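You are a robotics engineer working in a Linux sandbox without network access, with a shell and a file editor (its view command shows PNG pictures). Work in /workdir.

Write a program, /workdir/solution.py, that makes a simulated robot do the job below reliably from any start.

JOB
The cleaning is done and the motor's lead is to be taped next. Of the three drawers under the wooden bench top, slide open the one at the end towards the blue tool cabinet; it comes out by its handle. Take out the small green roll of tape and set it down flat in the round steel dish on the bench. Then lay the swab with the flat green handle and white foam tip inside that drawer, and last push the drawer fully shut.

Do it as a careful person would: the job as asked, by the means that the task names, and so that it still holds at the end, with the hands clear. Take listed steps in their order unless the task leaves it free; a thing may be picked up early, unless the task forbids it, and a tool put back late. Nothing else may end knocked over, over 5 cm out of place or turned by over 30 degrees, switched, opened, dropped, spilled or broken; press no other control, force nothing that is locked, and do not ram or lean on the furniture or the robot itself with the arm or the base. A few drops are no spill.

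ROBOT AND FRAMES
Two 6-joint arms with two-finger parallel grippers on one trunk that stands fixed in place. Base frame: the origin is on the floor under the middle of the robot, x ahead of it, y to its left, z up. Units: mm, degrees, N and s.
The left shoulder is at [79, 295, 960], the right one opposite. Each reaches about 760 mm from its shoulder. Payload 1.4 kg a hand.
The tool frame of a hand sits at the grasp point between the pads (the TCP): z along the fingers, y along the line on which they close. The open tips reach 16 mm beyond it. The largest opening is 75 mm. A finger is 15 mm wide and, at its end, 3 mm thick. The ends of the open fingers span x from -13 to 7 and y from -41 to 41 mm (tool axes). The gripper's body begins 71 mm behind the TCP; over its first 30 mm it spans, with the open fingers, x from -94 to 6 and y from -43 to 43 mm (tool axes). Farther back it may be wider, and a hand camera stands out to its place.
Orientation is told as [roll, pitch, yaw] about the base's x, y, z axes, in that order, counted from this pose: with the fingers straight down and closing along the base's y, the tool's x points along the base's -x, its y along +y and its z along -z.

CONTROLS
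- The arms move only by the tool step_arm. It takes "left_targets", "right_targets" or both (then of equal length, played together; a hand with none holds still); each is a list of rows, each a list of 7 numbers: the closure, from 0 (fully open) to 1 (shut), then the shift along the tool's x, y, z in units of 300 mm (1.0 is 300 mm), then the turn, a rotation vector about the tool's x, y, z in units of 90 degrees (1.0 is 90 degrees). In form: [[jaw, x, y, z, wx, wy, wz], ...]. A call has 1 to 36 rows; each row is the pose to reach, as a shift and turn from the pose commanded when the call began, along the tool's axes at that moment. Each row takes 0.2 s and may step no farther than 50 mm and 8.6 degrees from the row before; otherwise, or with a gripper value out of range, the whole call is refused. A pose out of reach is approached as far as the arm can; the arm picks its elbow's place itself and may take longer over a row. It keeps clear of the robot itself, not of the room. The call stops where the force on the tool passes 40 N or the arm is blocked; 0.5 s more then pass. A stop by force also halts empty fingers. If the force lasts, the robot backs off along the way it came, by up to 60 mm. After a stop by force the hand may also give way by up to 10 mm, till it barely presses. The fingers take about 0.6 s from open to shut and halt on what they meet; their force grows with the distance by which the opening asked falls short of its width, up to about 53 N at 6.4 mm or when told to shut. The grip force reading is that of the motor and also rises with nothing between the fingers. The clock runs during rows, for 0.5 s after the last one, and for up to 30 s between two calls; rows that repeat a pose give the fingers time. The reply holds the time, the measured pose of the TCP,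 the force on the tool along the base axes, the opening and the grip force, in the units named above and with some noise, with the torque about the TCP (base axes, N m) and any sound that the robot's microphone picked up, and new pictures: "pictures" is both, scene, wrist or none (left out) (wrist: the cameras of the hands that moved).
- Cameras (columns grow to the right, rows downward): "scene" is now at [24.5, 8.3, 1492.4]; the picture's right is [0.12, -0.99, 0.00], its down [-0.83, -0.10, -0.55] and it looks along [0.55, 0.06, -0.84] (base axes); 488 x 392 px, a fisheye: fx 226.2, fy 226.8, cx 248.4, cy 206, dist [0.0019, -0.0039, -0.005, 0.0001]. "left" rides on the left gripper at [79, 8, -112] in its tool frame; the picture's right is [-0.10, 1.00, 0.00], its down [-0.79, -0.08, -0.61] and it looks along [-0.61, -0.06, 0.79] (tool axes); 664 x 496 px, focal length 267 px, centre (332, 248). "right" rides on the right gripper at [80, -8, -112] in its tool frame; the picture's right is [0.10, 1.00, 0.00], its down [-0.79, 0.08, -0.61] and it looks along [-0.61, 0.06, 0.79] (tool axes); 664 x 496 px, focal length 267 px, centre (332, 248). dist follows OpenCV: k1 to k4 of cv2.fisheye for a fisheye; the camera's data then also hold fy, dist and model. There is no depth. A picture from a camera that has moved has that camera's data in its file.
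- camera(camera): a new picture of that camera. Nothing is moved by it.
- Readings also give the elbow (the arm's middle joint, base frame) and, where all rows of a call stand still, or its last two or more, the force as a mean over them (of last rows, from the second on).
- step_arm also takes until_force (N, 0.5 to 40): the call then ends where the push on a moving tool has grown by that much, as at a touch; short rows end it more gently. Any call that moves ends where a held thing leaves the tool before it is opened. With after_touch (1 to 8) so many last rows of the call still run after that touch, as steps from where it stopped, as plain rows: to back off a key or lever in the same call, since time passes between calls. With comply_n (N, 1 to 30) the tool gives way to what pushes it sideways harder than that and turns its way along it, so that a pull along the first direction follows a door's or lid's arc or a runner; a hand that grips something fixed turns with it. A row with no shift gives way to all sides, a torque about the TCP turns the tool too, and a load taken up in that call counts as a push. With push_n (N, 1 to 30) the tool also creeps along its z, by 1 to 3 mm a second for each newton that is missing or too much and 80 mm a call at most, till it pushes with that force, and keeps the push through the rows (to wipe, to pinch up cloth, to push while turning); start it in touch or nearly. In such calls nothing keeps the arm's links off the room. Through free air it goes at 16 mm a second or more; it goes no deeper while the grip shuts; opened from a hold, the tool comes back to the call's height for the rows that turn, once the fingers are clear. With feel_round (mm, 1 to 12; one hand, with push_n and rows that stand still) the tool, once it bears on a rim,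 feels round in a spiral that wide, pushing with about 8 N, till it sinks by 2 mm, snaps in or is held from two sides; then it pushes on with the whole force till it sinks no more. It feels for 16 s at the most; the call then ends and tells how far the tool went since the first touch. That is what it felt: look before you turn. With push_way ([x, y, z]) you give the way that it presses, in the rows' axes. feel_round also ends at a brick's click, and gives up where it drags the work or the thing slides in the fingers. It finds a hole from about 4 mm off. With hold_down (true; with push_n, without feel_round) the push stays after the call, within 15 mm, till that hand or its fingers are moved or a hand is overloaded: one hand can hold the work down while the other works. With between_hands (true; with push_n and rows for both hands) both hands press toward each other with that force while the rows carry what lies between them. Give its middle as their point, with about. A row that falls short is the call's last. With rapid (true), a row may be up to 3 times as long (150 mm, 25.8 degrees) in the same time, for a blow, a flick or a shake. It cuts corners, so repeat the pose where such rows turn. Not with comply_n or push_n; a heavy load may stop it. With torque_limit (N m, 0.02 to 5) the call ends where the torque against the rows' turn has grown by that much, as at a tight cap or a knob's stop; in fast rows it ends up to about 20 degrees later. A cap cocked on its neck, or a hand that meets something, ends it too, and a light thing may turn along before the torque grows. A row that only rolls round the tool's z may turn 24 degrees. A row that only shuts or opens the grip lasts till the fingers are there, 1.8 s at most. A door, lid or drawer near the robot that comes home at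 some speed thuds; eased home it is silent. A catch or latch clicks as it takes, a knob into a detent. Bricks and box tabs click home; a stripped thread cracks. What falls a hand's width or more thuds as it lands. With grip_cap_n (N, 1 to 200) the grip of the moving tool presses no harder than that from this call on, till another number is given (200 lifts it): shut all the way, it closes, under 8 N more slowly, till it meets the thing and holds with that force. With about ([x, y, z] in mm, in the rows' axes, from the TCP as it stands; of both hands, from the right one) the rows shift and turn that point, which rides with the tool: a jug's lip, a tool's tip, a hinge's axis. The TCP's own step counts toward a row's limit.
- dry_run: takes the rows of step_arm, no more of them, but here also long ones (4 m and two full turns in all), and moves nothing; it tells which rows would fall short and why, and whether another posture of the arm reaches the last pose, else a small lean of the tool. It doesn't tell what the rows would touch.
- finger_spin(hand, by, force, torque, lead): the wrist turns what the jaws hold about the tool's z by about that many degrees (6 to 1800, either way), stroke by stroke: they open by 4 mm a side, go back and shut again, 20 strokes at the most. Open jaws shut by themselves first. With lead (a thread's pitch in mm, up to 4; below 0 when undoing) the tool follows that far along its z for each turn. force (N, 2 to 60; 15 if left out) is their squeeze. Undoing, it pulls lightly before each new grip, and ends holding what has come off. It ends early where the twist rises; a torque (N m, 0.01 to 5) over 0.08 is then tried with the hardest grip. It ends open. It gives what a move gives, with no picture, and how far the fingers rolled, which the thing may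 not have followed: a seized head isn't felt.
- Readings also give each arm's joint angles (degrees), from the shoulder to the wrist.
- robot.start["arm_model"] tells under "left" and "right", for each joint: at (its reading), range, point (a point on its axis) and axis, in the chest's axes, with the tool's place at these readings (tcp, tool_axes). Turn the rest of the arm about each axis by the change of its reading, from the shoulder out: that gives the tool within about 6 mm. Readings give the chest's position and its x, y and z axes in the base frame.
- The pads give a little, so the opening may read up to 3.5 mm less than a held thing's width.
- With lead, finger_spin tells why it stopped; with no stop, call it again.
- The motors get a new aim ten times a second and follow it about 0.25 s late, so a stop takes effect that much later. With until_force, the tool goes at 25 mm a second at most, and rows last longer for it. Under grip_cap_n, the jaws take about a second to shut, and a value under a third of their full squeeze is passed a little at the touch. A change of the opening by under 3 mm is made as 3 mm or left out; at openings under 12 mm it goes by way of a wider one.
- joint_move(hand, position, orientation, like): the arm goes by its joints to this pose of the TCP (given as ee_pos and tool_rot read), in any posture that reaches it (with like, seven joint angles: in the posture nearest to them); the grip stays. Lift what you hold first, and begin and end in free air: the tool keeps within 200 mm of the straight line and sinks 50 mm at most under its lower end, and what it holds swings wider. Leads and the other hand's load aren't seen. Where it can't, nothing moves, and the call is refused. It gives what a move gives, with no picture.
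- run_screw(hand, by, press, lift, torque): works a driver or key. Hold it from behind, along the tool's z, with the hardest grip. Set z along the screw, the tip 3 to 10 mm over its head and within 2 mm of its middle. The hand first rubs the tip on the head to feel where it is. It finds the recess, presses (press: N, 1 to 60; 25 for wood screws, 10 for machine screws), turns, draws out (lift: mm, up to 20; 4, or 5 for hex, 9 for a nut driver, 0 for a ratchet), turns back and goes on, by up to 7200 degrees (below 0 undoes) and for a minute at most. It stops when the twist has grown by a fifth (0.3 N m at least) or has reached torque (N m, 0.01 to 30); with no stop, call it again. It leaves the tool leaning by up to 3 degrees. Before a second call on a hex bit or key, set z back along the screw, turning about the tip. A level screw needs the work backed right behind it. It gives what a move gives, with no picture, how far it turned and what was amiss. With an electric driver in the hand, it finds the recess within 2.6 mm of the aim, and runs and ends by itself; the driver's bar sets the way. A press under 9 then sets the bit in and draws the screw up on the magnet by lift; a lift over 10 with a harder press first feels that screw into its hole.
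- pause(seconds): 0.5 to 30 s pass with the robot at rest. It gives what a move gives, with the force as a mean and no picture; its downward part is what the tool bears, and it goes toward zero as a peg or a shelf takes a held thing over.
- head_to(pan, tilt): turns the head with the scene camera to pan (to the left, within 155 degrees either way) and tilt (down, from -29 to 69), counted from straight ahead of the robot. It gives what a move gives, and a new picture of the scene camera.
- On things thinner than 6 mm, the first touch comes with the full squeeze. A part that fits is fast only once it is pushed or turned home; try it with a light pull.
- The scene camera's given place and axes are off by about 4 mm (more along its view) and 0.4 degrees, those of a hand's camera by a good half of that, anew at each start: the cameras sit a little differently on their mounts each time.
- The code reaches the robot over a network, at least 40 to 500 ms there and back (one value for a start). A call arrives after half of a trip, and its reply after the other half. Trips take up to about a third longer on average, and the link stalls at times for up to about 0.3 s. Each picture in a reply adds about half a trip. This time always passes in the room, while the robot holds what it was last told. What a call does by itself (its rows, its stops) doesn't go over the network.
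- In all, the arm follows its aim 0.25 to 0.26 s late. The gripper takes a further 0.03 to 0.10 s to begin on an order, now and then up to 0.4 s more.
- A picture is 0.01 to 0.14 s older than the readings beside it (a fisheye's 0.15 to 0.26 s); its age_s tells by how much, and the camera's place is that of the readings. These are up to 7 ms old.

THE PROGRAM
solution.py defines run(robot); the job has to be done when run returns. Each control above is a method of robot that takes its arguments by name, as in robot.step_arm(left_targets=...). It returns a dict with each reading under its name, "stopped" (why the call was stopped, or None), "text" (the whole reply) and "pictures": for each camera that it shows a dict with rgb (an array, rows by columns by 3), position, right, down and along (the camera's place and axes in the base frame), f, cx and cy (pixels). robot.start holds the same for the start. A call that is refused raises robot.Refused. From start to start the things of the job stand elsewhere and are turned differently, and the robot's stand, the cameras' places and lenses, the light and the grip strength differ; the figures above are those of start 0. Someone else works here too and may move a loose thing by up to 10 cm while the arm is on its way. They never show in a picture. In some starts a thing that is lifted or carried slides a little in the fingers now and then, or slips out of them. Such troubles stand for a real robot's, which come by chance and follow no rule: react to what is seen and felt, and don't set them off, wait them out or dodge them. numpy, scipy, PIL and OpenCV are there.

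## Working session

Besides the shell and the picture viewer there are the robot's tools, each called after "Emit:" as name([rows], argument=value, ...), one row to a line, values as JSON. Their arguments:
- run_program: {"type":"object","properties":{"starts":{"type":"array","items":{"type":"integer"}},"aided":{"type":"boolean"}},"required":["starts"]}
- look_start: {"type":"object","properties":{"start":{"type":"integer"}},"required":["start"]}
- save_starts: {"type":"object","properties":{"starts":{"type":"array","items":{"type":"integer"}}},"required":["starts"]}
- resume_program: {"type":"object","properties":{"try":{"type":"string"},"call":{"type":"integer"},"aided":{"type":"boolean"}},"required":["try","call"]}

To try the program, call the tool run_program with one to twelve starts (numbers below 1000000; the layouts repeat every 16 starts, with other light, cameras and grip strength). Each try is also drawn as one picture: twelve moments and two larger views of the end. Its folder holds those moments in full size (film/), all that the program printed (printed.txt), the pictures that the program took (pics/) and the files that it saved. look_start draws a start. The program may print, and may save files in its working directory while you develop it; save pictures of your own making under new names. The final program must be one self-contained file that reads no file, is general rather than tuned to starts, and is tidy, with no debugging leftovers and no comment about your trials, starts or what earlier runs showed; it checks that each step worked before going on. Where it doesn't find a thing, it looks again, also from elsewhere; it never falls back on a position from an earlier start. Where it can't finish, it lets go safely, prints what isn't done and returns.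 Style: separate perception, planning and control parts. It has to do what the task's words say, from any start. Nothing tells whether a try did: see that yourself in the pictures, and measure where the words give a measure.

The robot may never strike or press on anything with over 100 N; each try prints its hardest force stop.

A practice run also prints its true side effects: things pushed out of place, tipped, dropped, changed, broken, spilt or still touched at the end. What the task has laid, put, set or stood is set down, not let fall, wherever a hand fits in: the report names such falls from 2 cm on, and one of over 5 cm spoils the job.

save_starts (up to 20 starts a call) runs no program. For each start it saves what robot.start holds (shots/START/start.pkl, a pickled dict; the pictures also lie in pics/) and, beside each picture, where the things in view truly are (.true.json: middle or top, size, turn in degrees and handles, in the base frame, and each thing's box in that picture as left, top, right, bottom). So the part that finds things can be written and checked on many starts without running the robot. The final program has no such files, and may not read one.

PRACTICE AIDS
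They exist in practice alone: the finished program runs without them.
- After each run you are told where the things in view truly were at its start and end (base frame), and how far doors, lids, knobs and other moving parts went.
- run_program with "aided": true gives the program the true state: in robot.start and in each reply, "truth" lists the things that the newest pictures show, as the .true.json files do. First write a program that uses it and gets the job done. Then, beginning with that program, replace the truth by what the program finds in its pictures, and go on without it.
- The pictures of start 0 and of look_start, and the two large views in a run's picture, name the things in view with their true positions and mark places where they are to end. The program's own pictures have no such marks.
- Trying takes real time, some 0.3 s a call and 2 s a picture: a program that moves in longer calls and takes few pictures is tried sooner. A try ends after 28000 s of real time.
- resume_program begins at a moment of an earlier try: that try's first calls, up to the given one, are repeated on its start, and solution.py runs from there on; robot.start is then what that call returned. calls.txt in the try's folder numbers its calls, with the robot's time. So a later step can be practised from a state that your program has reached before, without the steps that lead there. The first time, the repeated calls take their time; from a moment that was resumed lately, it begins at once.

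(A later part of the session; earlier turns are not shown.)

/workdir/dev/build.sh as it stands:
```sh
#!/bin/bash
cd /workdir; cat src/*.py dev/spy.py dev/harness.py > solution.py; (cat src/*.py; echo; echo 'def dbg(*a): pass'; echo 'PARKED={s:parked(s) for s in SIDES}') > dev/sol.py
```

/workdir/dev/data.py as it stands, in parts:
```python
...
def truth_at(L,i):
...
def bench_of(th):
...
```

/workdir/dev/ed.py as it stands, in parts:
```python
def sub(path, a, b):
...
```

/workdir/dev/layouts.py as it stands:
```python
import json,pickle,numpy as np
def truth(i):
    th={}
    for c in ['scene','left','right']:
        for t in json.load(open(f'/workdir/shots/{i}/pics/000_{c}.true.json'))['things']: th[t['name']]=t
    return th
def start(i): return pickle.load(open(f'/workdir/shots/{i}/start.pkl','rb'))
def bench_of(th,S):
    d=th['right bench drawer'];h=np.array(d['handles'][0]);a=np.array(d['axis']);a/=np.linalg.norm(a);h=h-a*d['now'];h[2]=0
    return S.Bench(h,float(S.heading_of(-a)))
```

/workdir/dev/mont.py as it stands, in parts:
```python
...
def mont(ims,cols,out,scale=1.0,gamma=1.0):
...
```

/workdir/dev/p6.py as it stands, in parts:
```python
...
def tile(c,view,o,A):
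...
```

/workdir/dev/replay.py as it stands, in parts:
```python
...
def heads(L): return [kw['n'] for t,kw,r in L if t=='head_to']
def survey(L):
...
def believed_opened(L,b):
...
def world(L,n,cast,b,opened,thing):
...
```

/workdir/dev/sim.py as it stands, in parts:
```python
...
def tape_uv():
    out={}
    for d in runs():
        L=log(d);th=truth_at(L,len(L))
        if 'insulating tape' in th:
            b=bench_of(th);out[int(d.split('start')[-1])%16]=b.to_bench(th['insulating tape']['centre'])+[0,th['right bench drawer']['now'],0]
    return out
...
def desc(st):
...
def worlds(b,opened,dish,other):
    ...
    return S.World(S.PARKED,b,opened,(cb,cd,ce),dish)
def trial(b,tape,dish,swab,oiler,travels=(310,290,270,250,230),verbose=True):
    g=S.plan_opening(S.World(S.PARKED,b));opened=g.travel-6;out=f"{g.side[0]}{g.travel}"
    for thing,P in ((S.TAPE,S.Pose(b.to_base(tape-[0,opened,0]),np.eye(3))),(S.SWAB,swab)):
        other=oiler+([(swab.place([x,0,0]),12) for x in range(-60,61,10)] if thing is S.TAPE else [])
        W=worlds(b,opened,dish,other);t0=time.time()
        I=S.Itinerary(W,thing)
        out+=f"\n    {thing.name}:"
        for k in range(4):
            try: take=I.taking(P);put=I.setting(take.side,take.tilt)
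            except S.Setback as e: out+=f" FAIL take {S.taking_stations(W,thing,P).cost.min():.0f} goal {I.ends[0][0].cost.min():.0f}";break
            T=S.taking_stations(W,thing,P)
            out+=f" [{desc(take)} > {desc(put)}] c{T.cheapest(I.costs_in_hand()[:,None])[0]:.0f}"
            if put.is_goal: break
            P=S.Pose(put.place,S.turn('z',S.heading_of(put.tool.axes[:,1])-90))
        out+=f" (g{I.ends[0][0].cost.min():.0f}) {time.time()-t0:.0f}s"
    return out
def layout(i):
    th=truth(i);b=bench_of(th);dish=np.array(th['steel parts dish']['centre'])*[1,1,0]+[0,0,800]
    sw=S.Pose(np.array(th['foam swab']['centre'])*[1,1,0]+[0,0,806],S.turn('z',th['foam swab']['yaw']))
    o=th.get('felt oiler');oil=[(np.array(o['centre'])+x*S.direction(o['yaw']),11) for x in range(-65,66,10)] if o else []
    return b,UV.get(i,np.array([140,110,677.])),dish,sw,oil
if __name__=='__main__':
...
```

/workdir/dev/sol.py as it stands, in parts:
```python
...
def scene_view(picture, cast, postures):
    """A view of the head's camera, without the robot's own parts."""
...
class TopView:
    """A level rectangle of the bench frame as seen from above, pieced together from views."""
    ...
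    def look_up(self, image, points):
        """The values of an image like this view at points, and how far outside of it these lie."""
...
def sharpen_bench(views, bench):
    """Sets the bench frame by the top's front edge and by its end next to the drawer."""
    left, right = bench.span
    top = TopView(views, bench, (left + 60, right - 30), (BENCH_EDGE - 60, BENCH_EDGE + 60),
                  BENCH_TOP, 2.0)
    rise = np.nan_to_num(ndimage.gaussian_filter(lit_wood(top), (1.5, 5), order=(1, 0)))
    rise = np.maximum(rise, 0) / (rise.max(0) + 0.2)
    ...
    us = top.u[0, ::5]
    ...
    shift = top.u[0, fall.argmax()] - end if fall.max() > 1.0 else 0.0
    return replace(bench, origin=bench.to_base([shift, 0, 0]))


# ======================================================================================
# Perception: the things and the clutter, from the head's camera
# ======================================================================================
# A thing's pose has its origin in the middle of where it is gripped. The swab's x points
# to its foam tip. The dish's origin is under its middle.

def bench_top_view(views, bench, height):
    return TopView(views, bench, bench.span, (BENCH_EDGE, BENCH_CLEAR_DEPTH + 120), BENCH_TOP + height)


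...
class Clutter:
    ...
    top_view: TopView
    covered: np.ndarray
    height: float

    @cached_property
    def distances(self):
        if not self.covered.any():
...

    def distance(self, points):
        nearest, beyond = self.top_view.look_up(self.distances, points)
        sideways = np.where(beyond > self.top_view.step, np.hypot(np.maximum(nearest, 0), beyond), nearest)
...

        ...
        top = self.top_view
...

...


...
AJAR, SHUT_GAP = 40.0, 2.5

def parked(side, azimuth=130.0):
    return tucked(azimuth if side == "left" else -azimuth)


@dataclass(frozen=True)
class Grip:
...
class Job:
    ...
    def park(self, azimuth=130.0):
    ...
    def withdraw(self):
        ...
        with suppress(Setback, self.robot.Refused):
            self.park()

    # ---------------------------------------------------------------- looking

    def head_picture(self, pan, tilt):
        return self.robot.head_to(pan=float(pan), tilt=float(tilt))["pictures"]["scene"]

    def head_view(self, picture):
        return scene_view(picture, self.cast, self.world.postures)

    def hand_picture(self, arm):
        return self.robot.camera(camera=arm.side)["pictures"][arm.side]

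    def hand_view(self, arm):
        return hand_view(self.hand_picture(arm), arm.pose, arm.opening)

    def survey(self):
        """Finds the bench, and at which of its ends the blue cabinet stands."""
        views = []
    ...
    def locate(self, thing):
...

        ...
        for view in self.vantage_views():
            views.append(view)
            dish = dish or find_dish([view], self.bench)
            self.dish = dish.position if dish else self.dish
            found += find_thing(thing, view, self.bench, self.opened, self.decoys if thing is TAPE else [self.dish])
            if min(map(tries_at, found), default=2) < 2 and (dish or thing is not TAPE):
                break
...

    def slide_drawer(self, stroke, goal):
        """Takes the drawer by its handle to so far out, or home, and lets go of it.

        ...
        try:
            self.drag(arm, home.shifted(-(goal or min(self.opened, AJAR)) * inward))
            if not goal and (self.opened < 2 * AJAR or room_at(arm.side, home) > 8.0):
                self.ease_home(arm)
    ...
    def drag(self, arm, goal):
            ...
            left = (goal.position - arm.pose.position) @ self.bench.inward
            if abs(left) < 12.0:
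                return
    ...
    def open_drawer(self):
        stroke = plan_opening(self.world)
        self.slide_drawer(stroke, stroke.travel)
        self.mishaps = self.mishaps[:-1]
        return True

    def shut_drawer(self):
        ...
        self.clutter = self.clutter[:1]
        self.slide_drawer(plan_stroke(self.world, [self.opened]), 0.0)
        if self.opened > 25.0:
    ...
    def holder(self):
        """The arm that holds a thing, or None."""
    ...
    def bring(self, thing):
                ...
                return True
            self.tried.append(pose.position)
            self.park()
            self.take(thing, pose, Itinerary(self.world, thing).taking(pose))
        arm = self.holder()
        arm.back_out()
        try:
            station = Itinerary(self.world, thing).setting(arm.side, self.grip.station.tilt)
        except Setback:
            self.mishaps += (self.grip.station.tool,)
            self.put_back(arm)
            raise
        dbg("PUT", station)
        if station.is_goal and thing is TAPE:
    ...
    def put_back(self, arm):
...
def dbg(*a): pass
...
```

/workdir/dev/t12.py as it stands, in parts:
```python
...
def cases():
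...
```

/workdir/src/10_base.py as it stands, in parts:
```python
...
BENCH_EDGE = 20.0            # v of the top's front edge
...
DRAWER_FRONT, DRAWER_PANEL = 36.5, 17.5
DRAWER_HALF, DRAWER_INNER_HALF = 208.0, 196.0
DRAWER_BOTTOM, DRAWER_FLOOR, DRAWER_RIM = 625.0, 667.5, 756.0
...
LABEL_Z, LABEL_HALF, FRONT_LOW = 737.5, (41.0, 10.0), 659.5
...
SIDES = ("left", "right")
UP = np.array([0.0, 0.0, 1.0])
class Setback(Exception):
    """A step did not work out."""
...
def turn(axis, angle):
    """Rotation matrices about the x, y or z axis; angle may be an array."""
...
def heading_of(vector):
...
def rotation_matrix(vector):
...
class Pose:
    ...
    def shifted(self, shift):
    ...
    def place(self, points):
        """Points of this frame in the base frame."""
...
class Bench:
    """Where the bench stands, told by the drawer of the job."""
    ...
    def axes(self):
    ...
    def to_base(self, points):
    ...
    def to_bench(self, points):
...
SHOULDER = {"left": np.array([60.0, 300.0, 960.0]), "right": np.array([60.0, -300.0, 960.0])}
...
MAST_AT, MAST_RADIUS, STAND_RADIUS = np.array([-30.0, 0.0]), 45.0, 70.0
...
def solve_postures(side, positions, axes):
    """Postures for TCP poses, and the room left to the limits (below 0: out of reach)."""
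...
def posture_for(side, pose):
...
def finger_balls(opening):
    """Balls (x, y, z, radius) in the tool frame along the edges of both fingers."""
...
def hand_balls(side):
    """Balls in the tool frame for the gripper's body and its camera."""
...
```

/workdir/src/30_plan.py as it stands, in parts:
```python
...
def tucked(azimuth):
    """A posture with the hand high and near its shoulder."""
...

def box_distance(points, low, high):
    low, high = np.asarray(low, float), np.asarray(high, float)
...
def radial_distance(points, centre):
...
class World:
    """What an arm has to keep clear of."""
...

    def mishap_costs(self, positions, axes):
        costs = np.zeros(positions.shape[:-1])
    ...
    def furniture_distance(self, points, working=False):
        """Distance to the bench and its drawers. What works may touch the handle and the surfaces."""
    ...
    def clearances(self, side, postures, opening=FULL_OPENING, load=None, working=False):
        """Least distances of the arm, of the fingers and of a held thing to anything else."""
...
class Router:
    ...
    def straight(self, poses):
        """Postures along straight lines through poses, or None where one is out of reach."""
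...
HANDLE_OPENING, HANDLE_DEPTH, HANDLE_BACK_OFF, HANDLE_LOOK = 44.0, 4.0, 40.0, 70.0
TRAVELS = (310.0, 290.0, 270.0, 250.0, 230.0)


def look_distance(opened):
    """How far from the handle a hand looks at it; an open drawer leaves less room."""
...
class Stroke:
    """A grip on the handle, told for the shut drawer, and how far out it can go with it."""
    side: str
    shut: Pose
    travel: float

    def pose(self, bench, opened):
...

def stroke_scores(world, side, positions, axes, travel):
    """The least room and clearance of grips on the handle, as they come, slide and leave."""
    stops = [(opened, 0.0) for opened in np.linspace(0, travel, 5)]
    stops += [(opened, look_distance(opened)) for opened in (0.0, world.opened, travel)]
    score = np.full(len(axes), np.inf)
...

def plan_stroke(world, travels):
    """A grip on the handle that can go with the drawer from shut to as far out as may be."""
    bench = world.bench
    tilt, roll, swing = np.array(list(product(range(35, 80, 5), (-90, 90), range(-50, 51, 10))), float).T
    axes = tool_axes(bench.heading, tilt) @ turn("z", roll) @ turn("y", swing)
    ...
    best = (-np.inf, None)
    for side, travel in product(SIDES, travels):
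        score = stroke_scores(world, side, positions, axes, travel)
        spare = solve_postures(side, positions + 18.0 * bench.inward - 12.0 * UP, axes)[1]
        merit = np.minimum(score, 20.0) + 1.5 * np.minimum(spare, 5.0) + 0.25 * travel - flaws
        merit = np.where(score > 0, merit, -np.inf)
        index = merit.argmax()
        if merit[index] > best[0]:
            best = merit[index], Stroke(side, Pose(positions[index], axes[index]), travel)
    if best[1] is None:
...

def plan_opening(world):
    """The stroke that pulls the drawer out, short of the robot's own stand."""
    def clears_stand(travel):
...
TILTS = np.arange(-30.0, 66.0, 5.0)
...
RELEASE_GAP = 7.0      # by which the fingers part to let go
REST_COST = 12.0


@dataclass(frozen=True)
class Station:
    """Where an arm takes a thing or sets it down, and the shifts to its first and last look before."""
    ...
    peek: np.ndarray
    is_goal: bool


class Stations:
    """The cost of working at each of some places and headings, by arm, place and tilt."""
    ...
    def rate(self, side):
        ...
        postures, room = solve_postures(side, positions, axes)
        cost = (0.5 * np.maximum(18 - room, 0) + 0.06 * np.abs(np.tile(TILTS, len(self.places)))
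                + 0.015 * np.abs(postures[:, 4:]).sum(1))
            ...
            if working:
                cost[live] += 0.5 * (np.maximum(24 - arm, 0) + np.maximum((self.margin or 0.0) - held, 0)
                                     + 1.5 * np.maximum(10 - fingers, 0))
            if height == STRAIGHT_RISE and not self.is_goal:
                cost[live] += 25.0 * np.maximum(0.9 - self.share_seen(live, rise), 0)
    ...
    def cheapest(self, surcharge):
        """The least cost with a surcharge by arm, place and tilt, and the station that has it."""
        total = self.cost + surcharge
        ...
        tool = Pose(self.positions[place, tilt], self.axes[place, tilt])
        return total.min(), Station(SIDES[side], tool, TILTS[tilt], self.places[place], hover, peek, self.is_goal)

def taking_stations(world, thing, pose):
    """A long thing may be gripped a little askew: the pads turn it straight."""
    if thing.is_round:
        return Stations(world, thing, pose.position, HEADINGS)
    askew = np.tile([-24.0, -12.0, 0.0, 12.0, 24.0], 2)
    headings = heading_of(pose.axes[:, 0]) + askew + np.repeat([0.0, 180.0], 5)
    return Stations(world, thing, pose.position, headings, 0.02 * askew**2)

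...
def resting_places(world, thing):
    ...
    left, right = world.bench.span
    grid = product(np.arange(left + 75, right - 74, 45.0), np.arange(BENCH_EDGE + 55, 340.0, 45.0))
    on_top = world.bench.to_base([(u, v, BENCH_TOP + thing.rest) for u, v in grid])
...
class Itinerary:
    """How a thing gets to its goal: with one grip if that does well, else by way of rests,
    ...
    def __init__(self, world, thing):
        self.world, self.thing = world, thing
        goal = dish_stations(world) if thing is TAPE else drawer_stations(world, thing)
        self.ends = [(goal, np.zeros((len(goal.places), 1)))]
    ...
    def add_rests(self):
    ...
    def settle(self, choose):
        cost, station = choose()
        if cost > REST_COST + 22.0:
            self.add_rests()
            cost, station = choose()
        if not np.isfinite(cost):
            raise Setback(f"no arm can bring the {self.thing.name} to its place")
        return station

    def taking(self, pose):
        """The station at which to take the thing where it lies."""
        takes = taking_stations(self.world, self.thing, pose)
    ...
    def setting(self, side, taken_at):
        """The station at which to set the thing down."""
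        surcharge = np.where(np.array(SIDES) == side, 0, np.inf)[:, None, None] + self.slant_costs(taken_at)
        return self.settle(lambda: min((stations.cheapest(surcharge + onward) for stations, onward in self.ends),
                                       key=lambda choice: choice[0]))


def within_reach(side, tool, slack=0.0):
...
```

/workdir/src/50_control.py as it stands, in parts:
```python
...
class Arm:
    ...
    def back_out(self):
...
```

View /workdir/v.png

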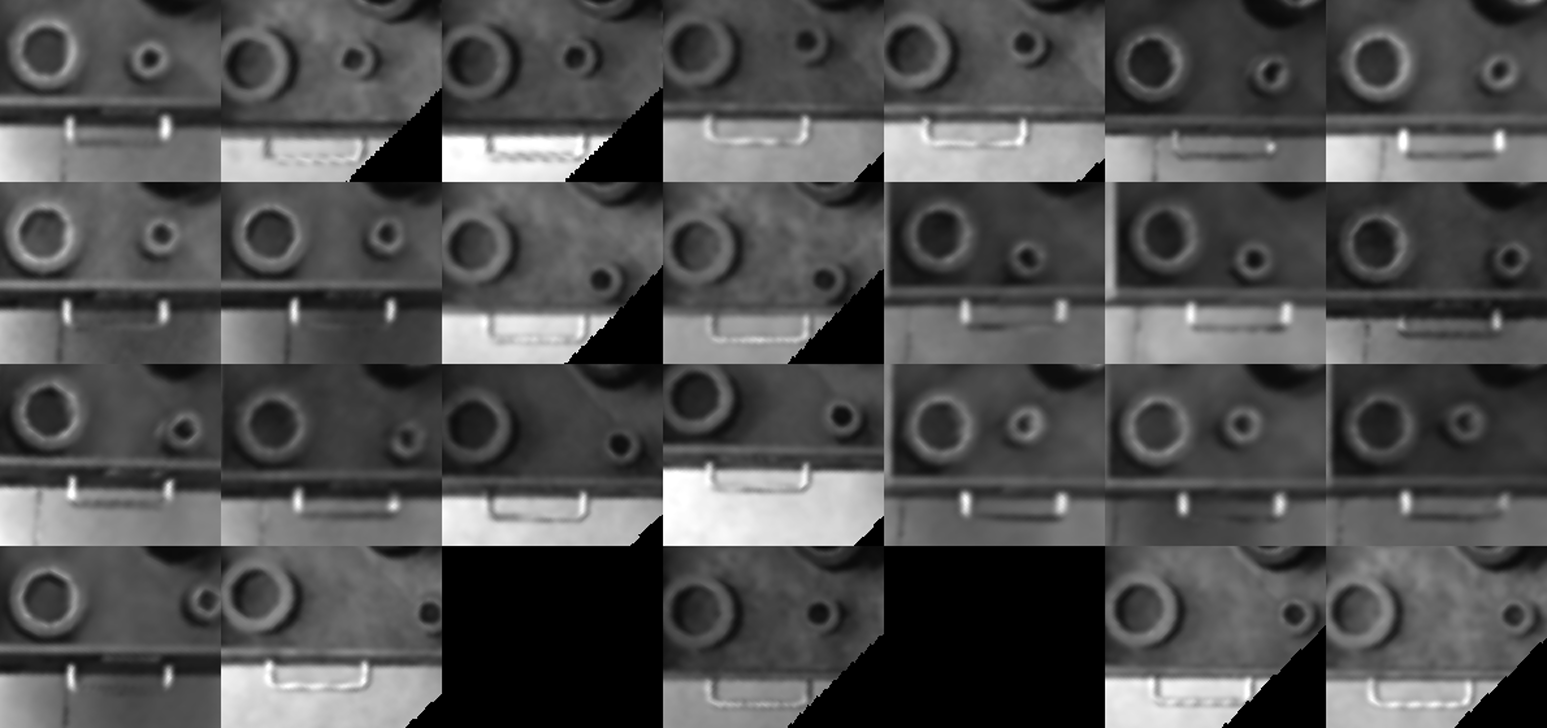

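```bash
cd /workdir/dev && cat > t13.py <<'E'
from replay import *
import glob,re
def true_clear(d,verbose=False):
    L=log(d);txt=open(d+'/dbg.txt').read()
    # last SEEN of the tape in the drawer before each call gives the hand's error
    seen=None;out=[];n=0;byn={kw.get('n'):(i,kw,r) for i,(t,kw,r) in enumerate(L)}
    for line in txt.split('\n'):
        m=re.match(r'#(\d+) ',line)
        if m:
            n=int(m.group(1));i,kw,r=byn[n]
            if seen is not None and any(k.endswith('targets') for k in kw):
                sd='left' if 'left_targets' in kw else 'right';th=truth_at(L,i);b=bench_of(th);o=th['right bench drawer']['now']
                P=pose(r,sd);T=seen[2]+(seen[3]-o)*b.inward
                # true tool pose: read pose carried by the error
                K=S.rotation_matrix(seen[1]);true=S.Pose(T-K@(seen[0]+(seen[3]-o)*b.inward-P.position),P.axes)
                true=S.Pose(T-(seen[0]+(seen[3]-o)*b.inward-P.position),K.T@P.axes)
                W=S.World(S.PARKED,b,o)
                hb=S.hand_balls(sd);fb=S.finger_balls(r[sd+'_opening'])
                dh=W.furniture_distance(true.place(hb[:,:3]),True)-hb[:,3];df=W.furniture_distance(true.place(fb[:,:3]),True)-fb[:,3]
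                out.append((n,o,dh.min(),hb[dh.argmin(),:3],df.min(),true.position[2]))
        if line.startswith('SEEN tape'):
            a=[np.array(x.split(),float) for x in re.findall(r'\[([^\]]*)\]',line)]
            th=truth_at(L,byn[n][0])
            seen=(a[0],a[1],np.array(th['insulating tape']['centre']),th['right bench drawer']['now']) if a[0][2]<740 else None
        if line.startswith('OFFSET') and out: break
    return out
for d in sorted(glob.glob('/workdir/runs/01[467]_*'),key=lambda d:int(d.split('start')[1])%16):
    o=true_clear(d)
    if not o: continue
    k=min(o,key=lambda x:x[2]);print(d[-11:],int(d.split('start')[1])%16,f'least hand {k[2]:.0f} at {k[3]} z{k[5]:.0f}; fingers {min(x[4] for x in o):.0f}; drawer moved {o[-1][1]-o[0][1]:.1f}')
    if d.endswith('87'): print(*[f'   #{x[0]} o{x[1]} hand {x[2]:.0f} {x[3]} z{x[5]:.0f}' for x in o],sep='\n')
E
OMP_NUM_THREADS=1 python t13.py
```

```text
016_start64 0 least hand 17 at [-10. -32. -86.] z683; fingers 7; drawer moved 0.0
017_start81 1 least hand 31 at [  80.    8. -114.] z687; fingers 41; drawer moved 0.0
016_start65 1 least hand 30 at [  80.    8. -114.] z690; fingers 42; drawer moved 0.0
014_start50 2 least hand 17 at [  80.    8. -114.] z696; fingers 21; drawer moved -0.7
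017_start66 2 least hand 19 at [  80.    8. -114.] z696; fingers 23; drawer moved -0.1
017_start67 3 least hand 20 at [-10. -32. -86.] z686; fingers 9; drawer moved 0.0
014_start51 3 least hand 20 at [-10. -32. -86.] z684; fingers 9; drawer moved 0.0
014_start52 4 least hand 26 at [-10. -32. -86.] z685; fingers 15; drawer moved -0.1
017_start68 4 least hand 24 at [-10. -32. -86.] z685; fingers 15; drawer moved 0.0
017_start69 5 least hand 28 at [  80.   -8. -114.] z713; fingers 3; drawer moved 0.0
014_start53 5 least hand 25 at [  80.   -8. -114.] z714; fingers 4; drawer moved 0.9
014_start54 6 least hand 16 at [-10. -32. -86.] z685; fingers 0; drawer moved 0.0
017_start70 6 least hand 17 at [-10. -32. -86.] z685; fingers 1; drawer moved 0.2
016_start71 7 least hand 8 at [-10. -32. -86.] z672; fingers -4; drawer moved 1.4
017_start87 7 least hand 4 at [  80.   -8. -114.] z720; fingers -2; drawer moved 7.7
   #30 o289.3 hand 43 [  80.   -8. -114.] z774
   #31 o291.2 hand 12 [  80.   -8. -114.] z729
   #32 o291.9 hand 10 [  80.   -8. -114.] z726
   #33 o292.6 hand 13 [  80.   -8. -114.] z724
   #34 o293.3 hand 12 [  80.   -8. -114.] z724
   #36 o294.5 hand 6 [  80.   -8. -114.] z716
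   #37 o294.7 hand 4 [  80.   -8. -114.] z720
   #39 o295.0 hand 8 [  80.   -8. -114.] z711
   #40 o296.0 hand 11 [  80.   -8. -114.] z702
   #41 o296.9 hand 12 [  80.   -8. -114.] z703
   #42 o297.0 hand 11 [  80.   -8. -114.] z702
014_start55 7 least hand 11 at [-10. -32. -86.] z679; fingers 1; drawer moved 4.5
014_start56 8 least hand 25 at [-10.  32. -86.] z681; fingers 8; drawer moved 0.1
017_start72 8 least hand 20 at [-10.  32. -86.] z680; fingers 4; drawer moved 0.1
016_start73 9 least hand 29 at [  80.   -8. -114.] z697; fingers 19; drawer moved -0.1
017_start89 9 least hand 29 at [  80.   -8. -114.] z688; fingers 20; drawer moved -0.1
014_start57 9 least hand 28 at [  80.   -8. -114.] z691; fingers 18; drawer moved -0.1
016_start58 10 least hand 15 at [-10. -32. -86.] z685; fingers 8; drawer moved -0.1
016_start59 11 least hand 19 at [-10.  32. -86.] z691; fingers 0; drawer moved 0.0
016_start60 12 least hand 21 at [-78. -32. -86.] z684; fingers 10; drawer moved 0.0
016_start61 13 least hand 28 at [-78.  32. -86.] z684; fingers 21; drawer moved 0.0
016_start62 14 least hand 27 at [-78. -32. -86.] z689; fingers 6; drawer moved 0.4
016_start63 15 least hand 27 at [-78.  32. -86.] z706; fingers 16; drawer moved 0.2
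017_start79 15 least hand 26 at [-78.  32. -86.] z680; fingers 15; drawer moved 0.0
```

```bash
cd /workdir/dev && cat > t14.py <<'E'
from replay import *
from sim import desc
L=log('/workdir/runs/017_start89');cast,b=survey(L);op,sd=believed_opened(L,b);hs=heads(L);print(hs)
ims=[]
for n in hs[5:8]:
    W,P=world(L,n,cast,b,op,S.SWAB);I=S.Itinerary(W,S.SWAB);t=I.taking(P);p=I.setting(t.side,t.tilt)
    print(n,P.position,b.to_bench(P.position),desc(t),'>',desc(p),b.to_bench(p.place))
    rests,onward=I.ends[1]
    for k in range(0,len(rests.places),24): print('   ',b.to_bench(rests.places[k])[:2],'r',S.radial_distance(rests.places[k],S.SHOULDER['right']).round(),'onward',onward[k:k+24].min().round(),'set+on',(rests.cost[0,k:k+24]+onward[k:k+24]).min().round())
    c=W.clutter[0];top=c.top_view;im=cv2.cvtColor(np.uint8(np.clip(np.nan_to_num(np.exp(top.light)),0,255)),cv2.COLOR_GRAY2BGR);im[c.covered,2]=255;ims.append(im[::-1].copy())
mont(ims,1,'/workdir/v.png',1.6)
E
OMP_NUM_THREADS=1 python t14.py
```

```text
[5, 6, 7, 24, 51, 87, 118, 147, 177, 204, 235, 262, 290, 318, 351, 378, 407]
87 [536.7 241.7 806. ] [-350.  121.  806.] l t5 r480 z817 roll21 room25 hov70/27 > l t5 r474 z817 roll-55 room40 hov70/27 [-326.   75.  806.]
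    [-641.  255.] r 917.0 onward 59.0 set+on 61.0
    [-461.   75.] r 691.0 onward 49.0 set+on 51.0
    [-596.  255.] r 901.0 onward 59.0 set+on 61.0
    [-416.   75.] r 683.0 onward 45.0 set+on 48.0
    [-551.  255.] r 888.0 onward 60.0 set+on 62.0
    [-506.  210.] r 833.0 onward 59.0 set+on 61.0
    [-371.   75.] r 677.0 onward 44.0 set+on 46.0
    [-416.  165.] r 772.0 onward 60.0 set+on 62.0
    [-371.  120.] r 722.0 onward 60.0 set+on 62.0
    [-326.   75.] r 675.0 onward 44.0 set+on 46.0
    [-281.   75.] r 675.0 onward 44.0 set+on 47.0
    [-236.   75.] r 678.0 onward 44.0 set+on 48.0
    [-191.   75.] r 685.0 onward 46.0 set+on 52.0
118 [492.  414.3 806. ] [-503.   212.5  806. ] l t0 r447 z817 roll-5 room36 hov70/27 > l t0 r474 z817 roll-54 room28 hov70/27 [-326.   75.  806.]
    [-641.  255.] r 917.0 onward 59.0 set+on 61.0
    [-461.   75.] r 691.0 onward 49.0 set+on 51.0
    [-596.  255.] r 901.0 onward 59.0 set+on 61.0
    [-416.   75.] r 683.0 onward 45.0 set+on 48.0
    [-551.  255.] r 888.0 onward 60.0 set+on 62.0
    [-506.  210.] r 833.0 onward 59.0 set+on 61.0
    [-371.   75.] r 677.0 onward 44.0 set+on 46.0
    [-416.  165.] r 772.0 onward 60.0 set+on 62.0
    [-371.  120.] r 722.0 onward 60.0 set+on 62.0
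    [-326.   75.] r 675.0 onward 44.0 set+on 46.0
    [-281.   75.] r 675.0 onward 44.0 set+on 47.0
    [-236.   75.] r 678.0 onward 44.0 set+on 48.0
    [-191.   75.] r 685.0 onward 46.0 set+on 52.0
147 [542.  205.4 806. ] [-320.8   98.9  806. ] l t5 r491 z817 roll-59 room24 hov70/27 > l t5 r474 z817 roll-55 room40 hov70/27 [-326.   75.  806.]
    [-641.  255.] r 917.0 onward 59.0 set+on 61.0
    [-461.   75.] r 691.0 onward 49.0 set+on 51.0
    [-596.  255.] r 901.0 onward 59.0 set+on 61.0
    [-416.   75.] r 683.0 onward 45.0 set+on 48.0
    [-551.  255.] r 888.0 onward 60.0 set+on 62.0
    [-506.  210.] r 833.0 onward 59.0 set+on 61.0
    [-371.   75.] r 677.0 onward 44.0 set+on 46.0
    [-416.  165.] r 772.0 onward 60.0 set+on 62.0
    [-371.  120.] r 722.0 onward 60.0 set+on 62.0
    [-326.   75.] r 675.0 onward 44.0 set+on 46.0
    [-281.   75.] r 675.0 onward 44.0 set+on 47.0
    [-236.   75.] r 678.0 onward 44.0 set+on 48.0
    [-191.   75.] r 685.0 onward 46.0 set+on 52.0
```

View /workdir/v.png

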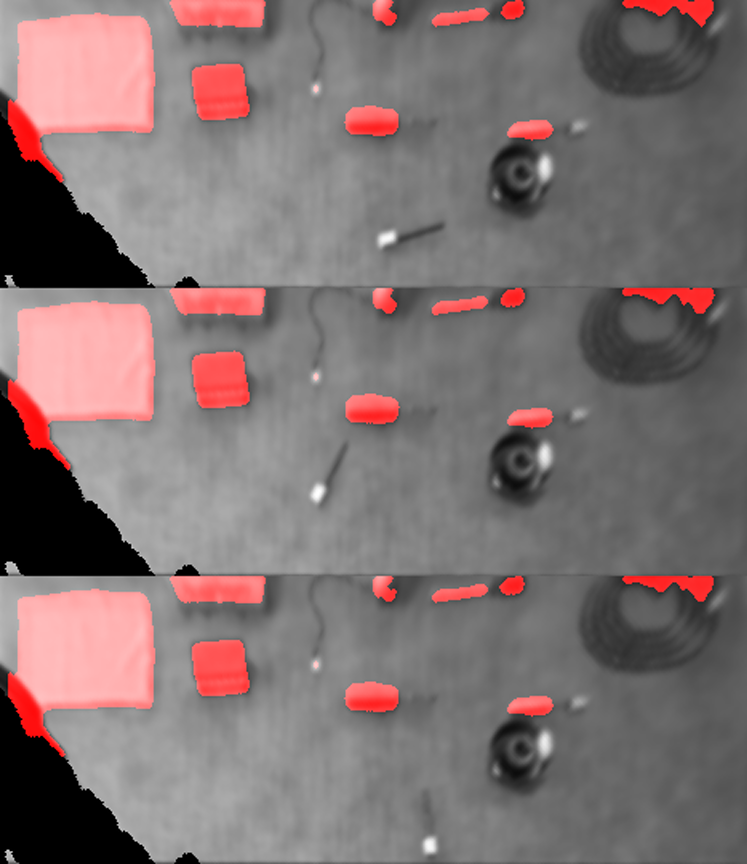

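```bash
cd /workdir && cp -r src /tmp/src_v14 && cat dev/ed.py && cat > /tmp/e1.py <<'E'
import sys;sys.path.insert(0,'/workdir/dev')
from ed import *
# ---- perception
sub(P,'''    return replace(bench, origin=bench.to_base([shift, 0, 0]))

''','''    return replace(bench, origin=bench.to_base([shift, 0, 0]))


def find_opening(view, bench, expected):
    """How far the drawer stands out, by the edge of its dark blue front against the floor, or None."""
    front = DRAWER_FRONT - expected
    top = TopView([view], bench, (-170, 170), (front - 40, front + 50), FRONT_LOW, 2.0)
    fall = -ndimage.gaussian_filter1d(top.light + 2 * np.minimum(top.warmth, 0), 2.0, axis=0, order=1)
    profile = np.where(np.isfinite(fall).mean(1) > 0.25, np.ma.median(np.ma.masked_invalid(fall), 1), 0)
    return DRAWER_FRONT + 2.0 - top.v[profile.argmax(), 0] if profile.max() > 0.06 else None

''')
sub(P,'''    covered: np.ndarray
    height: float

''','''    covered: np.ndarray
    height: float
    shift: np.ndarray = 0.0     # of the surface since it was seen

''')
sub(P,"self.top_view.look_up(self.distances, points)","self.top_view.look_up(self.distances, points - self.shift)")
# ---- planning
sub(N,'''def box_distance(points''','''def parked(side, azimuth=130.0):
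    return tucked(azimuth if side == "left" else -azimuth)


def box_distance(points''')
sub(J,'''

def parked(side, azimuth=130.0):
    return tucked(azimuth if side == "left" else -azimuth)
''','')
sub(N,'''    def mishap_costs(self''','''    def with_drawer_at(self, opened):
        shift = (self.opened - opened) * self.bench.inward
        return replace(self, opened=opened, clutter=(
            self.clutter[0], *(replace(patch, shift=shift) for patch in self.clutter[1:])))

    def mishap_costs(self''')
sub(N,'''TRAVELS = (310.0, 290.0, 270.0, 250.0, 230.0)
''','''TRAVELS, FULL_TRAVEL = (310.0, 290.0, 270.0, 250.0, 230.0), 324.0
''')
sub(N,'''"""A grip on the handle, told for the shut drawer, and how far out it can go with it."""
    side: str
    shut: Pose
    travel: float''','''"""A grip on the handle, told for the shut drawer, and how far out it is to leave the drawer."""
    side: str
    shut: Pose
    goal: float''')
sub(N,'''def stroke_scores(world, side, positions, axes, travel):''','''def stroke_scores(world, side, positions, axes, goal):''')
sub(N,'''np.linspace(0, travel, 5)]
    stops += [(opened, look_distance(opened)) for opened in (0.0, world.opened, travel)]''','''np.linspace(world.opened, goal, 5)]
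    stops += [(opened, look_distance(opened)) for opened in (world.opened, goal)]''')
sub(N,'''def plan_stroke(world, travels):
    """A grip on the handle that can go with the drawer from shut to as far out as may be."""
    bench = world.bench
''','''def clears_stand(bench, opened):
    front = np.linspace(-1, 1, 9)[:, None] * [DRAWER_HALF, 0, 0] + [0, DRAWER_FRONT - opened, 0]
    return radial_distance(bench.to_base(front), (0, 0)).min() > STAND_RADIUS + 40


def plan_stroke(world, goals):
    """A grip on the handle that goes with the drawer to one of the goals, the farther the better."""
    bench = world.bench
''')
sub(N,'''    for side, travel in product(SIDES, travels):
        score = stroke_scores(world, side, positions, axes, travel)
        spare = solve_postures(side, positions + 18.0 * bench.inward - 12.0 * UP, axes)[1]
        merit = np.minimum(score, 20.0) + 1.5 * np.minimum(spare, 5.0) + 0.25 * travel - flaws
''','''    for side, goal in product(SIDES, (goal for goal in goals if clears_stand(bench, goal))):
        score = stroke_scores(world, side, positions, axes, goal)
        beyond = positions + (18.0 - min(world.opened, goal)) * bench.inward - 12.0 * UP
        spare = solve_postures(side, beyond, axes)[1]
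        merit = (np.minimum(score, 20.0) + 1.5 * np.minimum(spare, 5.0)
                 + 0.25 * abs(goal - world.opened) - flaws)
''')
sub(N,"Pose(positions[index], axes[index]), travel)","Pose(positions[index], axes[index]), goal)")
s=open(N).read();a=s.index('def plan_opening');b=s.index('# ====',a);open(N,'w').write(s[:a]+s[b:])
sub(N,'''REST_COST = 12.0

''','''REST_COST, AWKWARD_COST = 12.0, 60.0


def tightness(room, ample):
    """A cost that sets in below an ample room and grows ever faster towards none."""
    return 18.0 * np.maximum(1 - room / ample, 0)**2

''')
sub(N,'''    is_goal: bool

''','''    is_goal: bool
    cost: float         # of all that is still to come for the thing

''')
sub(N,"cost = (0.5 * np.maximum(18 - room, 0) + 0.06","cost = (tightness(room, 18.0) + 0.06")
sub(N,'''                cost[live] += 0.5 * (np.maximum(24 - arm, 0) + np.maximum((self.margin or 0.0) - held, 0)
                                     + 1.5 * np.maximum(10 - fingers, 0))
''','''                cost[live] += (tightness(arm, 26.0) + tightness(fingers + 3.0, 13.0)
                               + 0.5 * np.maximum((self.margin or 0.0) - held, 0))
''')
sub(N,'''"""The least cost with a surcharge by arm, place and tilt, and the station that has it."""''','''"""The station that costs least, with a surcharge by arm, place and tilt."""''')
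sub(N,'''        return total.min(), Station(SIDES[side], tool, TILTS[tilt], self.places[place], hover, peek, self.is_goal)''','''        return Station(SIDES[side], tool, TILTS[tilt], self.places[place], hover, peek,
                       self.is_goal, total.min())''')
sub(N,'''    """A long thing may be gripped a little askew: the pads turn it straight."""''','''    """A long thing may be gripped a little off its middle, or askew: the pads turn it straight."""''')
sub(N,'''    askew = np.tile([-24.0, -12.0, 0.0, 12.0, 24.0], 2)
    headings = heading_of(pose.axes[:, 0]) + askew + np.repeat([0.0, 180.0], 5)
    return Stations(world, thing, pose.position, headings, 0.02 * askew**2)''','''    along, askew, about = np.array(list(product((-10.0, 0.0, 10.0), range(-24, 25, 12), (0, 180)))).T
    return Stations(world, thing, pose.position + np.outer(along, pose.axes[:, 0]),
                    heading_of(pose.axes[:, 0]) + askew + about, 0.02 * askew**2 + 0.04 * along**2)''')
sub(N,"np.arange(BENCH_EDGE + 55, 340.0, 45.0))","np.arange(BENCH_EDGE + 46, 340.0, 45.0))")
sub(N,'''        self.world, self.thing = world, thing
        goal = dish_stations''','''        world = replace(world, postures={side: parked(side) for side in SIDES})
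        self.world, self.thing = world, thing
        goal = dish_stations''')
sub(N,'''        cost, station = choose()
        if cost > REST_COST + 22.0:
            self.add_rests()
            cost, station = choose()
        if not np.isfinite(cost):
            raise Setback(f"no arm can bring the {self.thing.name} to its place")
        return station
''','''        station = choose()
        if station.cost > REST_COST + 22.0:
            self.add_rests()
            station = choose()
        return station if np.isfinite(station.cost) else None
''')
sub(N,'"""The station at which to take the thing where it lies."""','"""The station at which to take the thing where it lies, or None."""')
sub(N,'"""The station at which to set the thing down."""','"""The station at which to set the thing down, or None."""')
sub(N,'''key=lambda choice: choice[0]))

''','''key=lambda station: station.cost))


def plan_access(world, thing, pose, station):
    """A stroke after which a thing in the drawer is clearly easier to take than at the station, or None."""
    least, stroke = station.cost - 5.0 if station else np.inf, None
    if pose.position[2] > DRAWER_RIM or least < AWKWARD_COST:
        return None
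    for goal in (FULL_TRAVEL, max(world.opened - 35.0, min(TRAVELS))):
        moved = pose.shifted((world.opened - goal) * world.bench.inward)
        other = abs(goal - world.opened) > 10.0 and Itinerary(world.with_drawer_at(goal), thing).taking(moved)
        if other and other.cost < least:
            with suppress(Setback):
                stroke, least = plan_stroke(world, [goal]), other.cost
    return stroke

''')
# ---- job
sub(J,'''            views.append(view)
''','''            views.append(view)
            if len(views) == 1:
                self.opened = find_opening(view, self.bench, self.opened) or self.opened
                dbg("OPENED", self.opened)
''')
sub(J,'''    def slide_drawer(self, stroke, goal):
        """Takes the drawer by its handle to so far out, or home, and lets go of it.''','''    def slide_drawer(self, stroke):
        """Takes the drawer by its handle to the stroke's goal and lets go of it.''')
sub(J,'''-(goal or min(self.opened, AJAR)) * inward))
            if not goal and''','''-(stroke.goal or min(self.opened, AJAR)) * inward))
            if not stroke.goal and''')
sub(J,"if abs(left) < 12.0:","if abs(left) < 8.0:")
sub(J,'''        stroke = plan_opening(self.world)
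        self.slide_drawer(stroke, stroke.travel)
        self.mishaps = self.mishaps[:-1]
        return True
''','''        self.move_drawer(plan_stroke(self.world, TRAVELS))
        return True

    def move_drawer(self, stroke):
        dbg("STROKE", stroke.side, stroke.goal)
        self.clutter = self.clutter[:1]
        self.slide_drawer(stroke)
        self.mishaps = self.mishaps[:-1]
''')
sub(J,"self.slide_drawer(plan_stroke(self.world, [self.opened]), 0.0)","self.slide_drawer(plan_stroke(self.world, [0.0, self.opened / 2]))")
sub(J,'''            self.tried.append(pose.position)
            self.park()
            self.take(thing, pose, Itinerary(self.world, thing).taking(pose))
        arm = self.holder()
        arm.back_out()
        try:
            station = Itinerary(self.world, thing).setting(arm.side, self.grip.station.tilt)
        except Setback:
            self.mishaps += (self.grip.station.tool,)
            self.put_back(arm)
            raise
''','''            self.park()
            station = Itinerary(self.world, thing).taking(pose)
            stroke = plan_access(self.world, thing, pose, station)
            if stroke:
                self.move_drawer(stroke)
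                return False
            self.tried.append(pose.position)
            if station is None:
                raise Setback(f"no arm can take the {thing.name} to its place")
            self.take(thing, pose, station)
        arm = self.holder()
        arm.back_out()
        station = Itinerary(self.world, thing).setting(arm.side, self.grip.station.tilt)
        if station is None:
            self.mishaps += (self.grip.station.tool,)
            self.put_back(arm)
            raise Setback(f"the {arm.side} arm cannot bring the {thing.name} to its place")
''')
E
python /tmp/e1.py && dev/build.sh && cd dev && python - <<'E'
s=open('sim.py').read()
a=s.index('def trial');b=s.index('def layout')
s=s[:a]+'''def trial(b,tape,dish,swab,oiler,short=12):
    g=S.plan_stroke(S.World(S.PARKED,b),S.TRAVELS);opened=g.goal-short;out=f"{g.side[0]}{g.goal}"
    for thing in (S.TAPE,S.SWAB):
        P=S.Pose(b.to_base(tape-[0,opened,0]),np.eye(3)) if thing is S.TAPE else swab
        other=oiler+([(swab.place([x,0,0]),12) for x in range(-60,61,10)] if thing is S.TAPE else [])
        t0=time.time();out+=f"\\n    {thing.name}:"
        for k in range(5):
            W=worlds(b,opened,dish,other);I=S.Itinerary(W,thing)
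            take=I.taking(P);st=S.plan_access(W,thing,P,take)
            if st: out+=f" (c{take and take.cost} slide {st.side[0]}{st.goal})";P=P.shifted((opened-st.goal+4)*b.inward);opened=st.goal-4;continue
            put=take and I.setting(take.side,take.tilt)
            if not put: out+=f" FAIL take {S.taking_stations(W,thing,P).cost.min():.0f} goal {I.ends[0][0].cost.min():.0f}";break
            a,f,_=W.clearances(take.side,S.posture_for(take.side,take.tool),thing.opening,working=True)
            out+=f" [{desc(take)} a{a[0]:.0f} f{f[0]:.0f} > {desc(put)}] c{take.cost:.0f}"
            if put.is_goal: break
            P=S.Pose(put.place,S.turn('z',S.heading_of(put.tool.axes[:,1])-90))
        out+=f" (g{I.ends[0][0].cost.min():.0f}) {time.time()-t0:.0f}s"
    g=S.plan_stroke(S.World(S.PARKED,b,opened),[0.,opened/2]);out+=f"  shut {g.side[0]}{g.goal}"
    return out
'''+s[b:]
s=s.replace("np.array([140,110,677.])),dish","np.array([140,110,677.]))-[0,2,0],dish")
open('sim.py','w').write(s)
E
rm uv.pkl; sed -i "s/for d in runs():/for d in runs('01[467]'):/; s/L=log(d);th=truth_at(L,len(L))/L=log(d);th=next(truth_at(L,i) for i in range(len(L)) if 'insulating tape' in truth_at(L,i))/" sim.py; python -c "import sim;print(sim.UV)"
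cat > t12b.py <<'E'
from t12 import *
for d,cast,(o,h),op,to,pic,q,th in cases():
    b=S.Bench(o,h);v=S.scene_view(pic,cast,q)
    print(d[-11:],[None if (m:=S.find_opening(v,b,op+e)) is None else round(m-to) for e in (-30,-15,0,15,30)])
E
python t12b.py
(OMP_NUM_THREADS=1 python sim.py 0 1 2 3 4 5 6 7 > /tmp/simA.txt & OMP_NUM_THREADS=1 python sim.py 8 9 10 11 12 13 14 15 > /tmp/simB.txt; wait); cat /tmp/simA.txt /tmp/simB.txt
```

```text
def sub(path, a, b):
    s=open(path).read(); assert s.count(a)==1,(path,a,s.count(a)); open(path,'w').write(s.replace(a,b))
B,P,N,C,J=['/workdir/src/'+n for n in ('10_base.py','20_perception.py','30_plan.py','50_control.py','60_job.py')]
{2: array([ 62.2, 149.9, 677. ]), 3: array([ 79.9, 126.6, 677. ]), 4: array([ 75., 140., 677.]), 5: array([ 86.3,  89.1, 677. ]), 6: array([ 33., 104., 677.]), 7: array([103.9, 118.1, 677. ]), 8: array([114.6, 111.7, 677. ]), 9: array([ 29.7, 142.8, 677. ]), 10: array([137.2, 137.2, 677. ]), 11: array([157. , 111.7, 677. ]), 12: array([125.9, 117.4, 677. ]), 13: array([ 78.5, 135.1, 677. ]), 14: array([121.6,  90.5, 677. ]), 15: array([128.7, 131.5, 677. ]), 0: array([ 55.2, 130.1, 677. ]), 1: array([ 47.4, 145. , 677. ])}
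016_start64 [-3, -2, -3, -2, -1]
017_start81 [12, 13, 12, 13, 12]
016_start65 [9, 10, 9, 10, 9]
014_start50 [-2, -3, -2, -3, -2]
017_start66 [2, 1, 2, 1, 2]
017_start67 [0, 1, 0, 1, 0]
014_start51 [-3, -2, -3, -2, -3]
014_start52 [3, 2, 3, 2, 3]
017_start68 [0, -1, 0, -1, 0]
017_start69 [-2, -1, -2, -1, 0]
014_start53 [0, -1, 0, -1, 0]
014_start54 [-3, -4, -3, -4, -1]
017_start70 [-6, -5, -6, -5, 0]
016_start71 [-1, -2, -1, -2, -1]
017_start87 [1, 0, 1, 0, 1]
014_start55 [-4, -3, -4, -3, -4]
014_start56 [2, 1, 2, 1, 2]
017_start72 [-1, -2, -1, -2, -1]
016_start73 [-2, -3, -2, -3, -2]
017_start89 [-2, -3, -2, -3, -4]
014_start57 [-6, -5, -6, -5, -4]
016_start58 [1, 2, 1, 2, 1]
016_start59 [-1, -2, -1, -2, -1]
016_start60 [None, None, None, None, None]
016_start61 [0, -1, 0, -1, 0]
016_start62 [None, None, None, None, None]
016_start63 [-1, -2, -1, -2, -1]
017_start79 [2, 1, 2, 1, 2]
0 l310.0
    tape: [l t30 r584 z684 roll9 room37 hov70/34 a25 f13 > l t40 r633 z818 roll4 room26 hov70/70] c14 (g9) 1s
    swab: [l t30 r405 z817 roll53 room122 hov70/27 a59 f40 > l t30 r594 z684 roll9 room26 hov70/27] c8 (g3) 3s  shut l0.0
1 l310.0
    tape: [l t25 r271 z685 roll-80 room69 hov70/34 a18 f8 > l t50 r689 z817 roll-4 room9 hov70/66] c40 (g24) 6s
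    swab: [l t5 r468 z817 roll-39 room41 hov70/27 a74 f40 > l t5 r293 z684 roll0 room99 hov70/27] c4 (g1) 4s  shut l0.0
2 l290.0
    tape: [r t20 r506 z685 roll-43 room62 hov70/34 a18 f13 > r t45 r656 z818 roll-5 room23 hov70/70] c27 (g12) 1s
    swab: [r t15 r520 z817 roll-26 room25 hov70/27 a76 f40 > r t15 r519 z685 roll31 room36 hov70/27] c6 (g2) 3s  shut l0.0
3 r310.0
    tape: [l t40 r651 z684 roll-0 room10 hov70/34 a7 f9 > l t30 r599 z819 roll-5 room17 hov70/70] c25 (g5) 1s
    swab: [l t35 r376 z817 roll61 room109 hov70/27 a47 f40 > l t35 r621 z684 roll15 room16 hov70/27] c11 (g2) 4s  shut r0.0
4 l310.0
    tape: [l t35 r605 z684 roll-4 room36 hov70/34 a19 f14 > l t55 r708 z821 roll-0 room7 hov70/58] c45 (g34) 6s
    swab: [l t50 r654 z815 roll-25 room22 hov70/27 a20 f40 > l t45 r624 z683 roll36 room20 hov70/27] c26 (g3) 3s  shut l0.0
5 l310.0
    tape: [r t25 r520 z685 roll-70 room38 hov90/34 a7 f4 > r t35 r628 z819 roll-0 room10 hov70/70] c29 (g9) 1s
    swab: [r t5 r423 z817 roll-32 room69 hov70/27 a71 f40 > r t5 r492 z684 roll15 room22 hov70/27] c5 (g1) 3s  shut l0.0
6 l310.0
    tape: [l t-5 r480 z686 roll-63 room29 hov110/34 a23 f17 > l t0 r358 z820 roll5 room73 hov110/110] c7 (g3) 3s
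    swab: [l t10 r316 z817 roll26 room107 hov70/27 a50 f40 > l t10 r507 z685 roll-3 room29 hov70/27] c5 (g2) 3s  shut l0.0
7 l310.0
    tape: (c99.98447482462868 slide r324.0) [r t35 r573 z684 roll60 room15 hov110/34 a12 f1 > r t35 r511 z684 roll90 room27 hov110/34] c95 [l t40 r619 z684 roll32 room19 hov110/34 a7 f5 > l t40 r635 z818 roll-9 room22 hov70/70] c29 (g10) 31s
    swab: [l t20 r527 z817 roll-44 room31 hov70/27 a73 f40 > l t20 r519 z685 roll34 room53 hov110/27] c40 (g6) 7s  shut l0.0
8 l270.0
    tape: [r t0 r404 z686 roll53 room106 hov70/34 a24 f14 > r t0 r508 z818 roll99 room26 hov70/34] c66 [r t50 r508 z815 roll-28 room114 hov70/34 a26 f23 > r t60 r717 z833 roll-4 room12 hov70/42] c49 (g42) 20s
    swab: [r t0 r469 z817 roll-78 room48 hov70/27 a73 f40 > r t0 r455 z684 roll-5 room36 hov70/27] c4 (g1) 3s  shut l0.0
9 r310.0
    tape: [r t35 r543 z684 roll37 room74 hov70/34 a19 f17 > r t45 r658 z816 roll-1 room22 hov70/34] c50 [l t45 r498 z816 roll-2 room121 hov70/34 a27 f12 > l t50 r678 z817 roll15 room11 hov70/66] c26 (g22) 6s
    swab: [l t5 r469 z817 roll18 room36 hov70/27 a75 f40 > l t5 r459 z817 roll-56 room55 hov70/27] c39 [r t40 r649 z816 roll2 room11 hov70/27 a72 f40 > r t35 r558 z684 roll50 room43 hov70/27] c20 (g4) 9s  shut r0.0
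10 l310.0
    tape: [l t45 r666 z683 roll-5 room10 hov70/34 a16 f9 > l t50 r682 z817 roll13 room9 hov70/66] c34 (g23) 1s
    swab: [l t40 r558 z816 roll66 room22 hov70/27 a35 f40 > l t35 r594 z684 roll9 room46 hov70/27] c17 (g3) 3s  shut l0.0
11 l290.0
    tape: [r t-5 r415 z686 roll33 room68 hov110/110 a21 f3 > r t0 r440 z818 roll5 room44 hov70/34] c43 [r t40 r440 z816 roll5 room101 hov70/34 a41 f40 > r t40 r648 z818 roll-1 room11 hov70/70] c16 (g12) 7s
    swab: [r t40 r634 z816 roll-18 room17 hov70/27 a35 f40 > r t40 r534 z684 roll28 room108 hov70/27] c15 (g2) 3s  shut l0.0
12 l290.0
    tape: [r t20 r502 z685 roll-81 room41 hov70/34 a18 f9 > r t40 r640 z818 roll-1 room19 hov70/70] c22 (g9) 1s
    swab: [r t25 r505 z817 roll-20 room83 hov70/27 a70 f40 > r t25 r572 z685 roll36 room16 hov70/27] c10 (g1) 3s  shut l0.0
13 l310.0
    tape: [r t20 r512 z685 roll-28 room63 hov70/34 a18 f15 > r t30 r595 z819 roll2 room21 hov70/70] c11 (g5) 2s
    swab: [r t5 r431 z817 roll-51 room66 hov70/27 a71 f40 > r t5 r492 z684 roll15 room22 hov70/27] c6 (g1) 3s  shut l0.0
14 l290.0
    tape: [r t25 r453 z685 roll-85 room62 hov70/34 a7 f6 > r t45 r671 z818 roll-2 room9 hov70/70] c39 (g17) 5s
    swab: [r t10 r509 z817 roll-26 room17 hov70/27 a78 f40 > r t10 r504 z685 roll3 room31 hov70/27] c5 (g2) 3s  shut l0.0
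15 l310.0
    tape: [r t-5 r403 z686 roll13 room70 hov70/34 a26 f14 > r t-5 r374 z819 roll-5 room54 hov70/34] c64 [r t50 r374 z815 roll-5 room47 hov70/34 a26 f40 > r t60 r714 z833 roll0 room16 hov70/42] c48 (g42) 15s
    swab: [r t20 r531 z817 roll-36 room30 hov70/27 a76 f40 > r t20 r473 z685 roll38 room97 hov70/27] c7 (g2) 4s  shut l0.0
```

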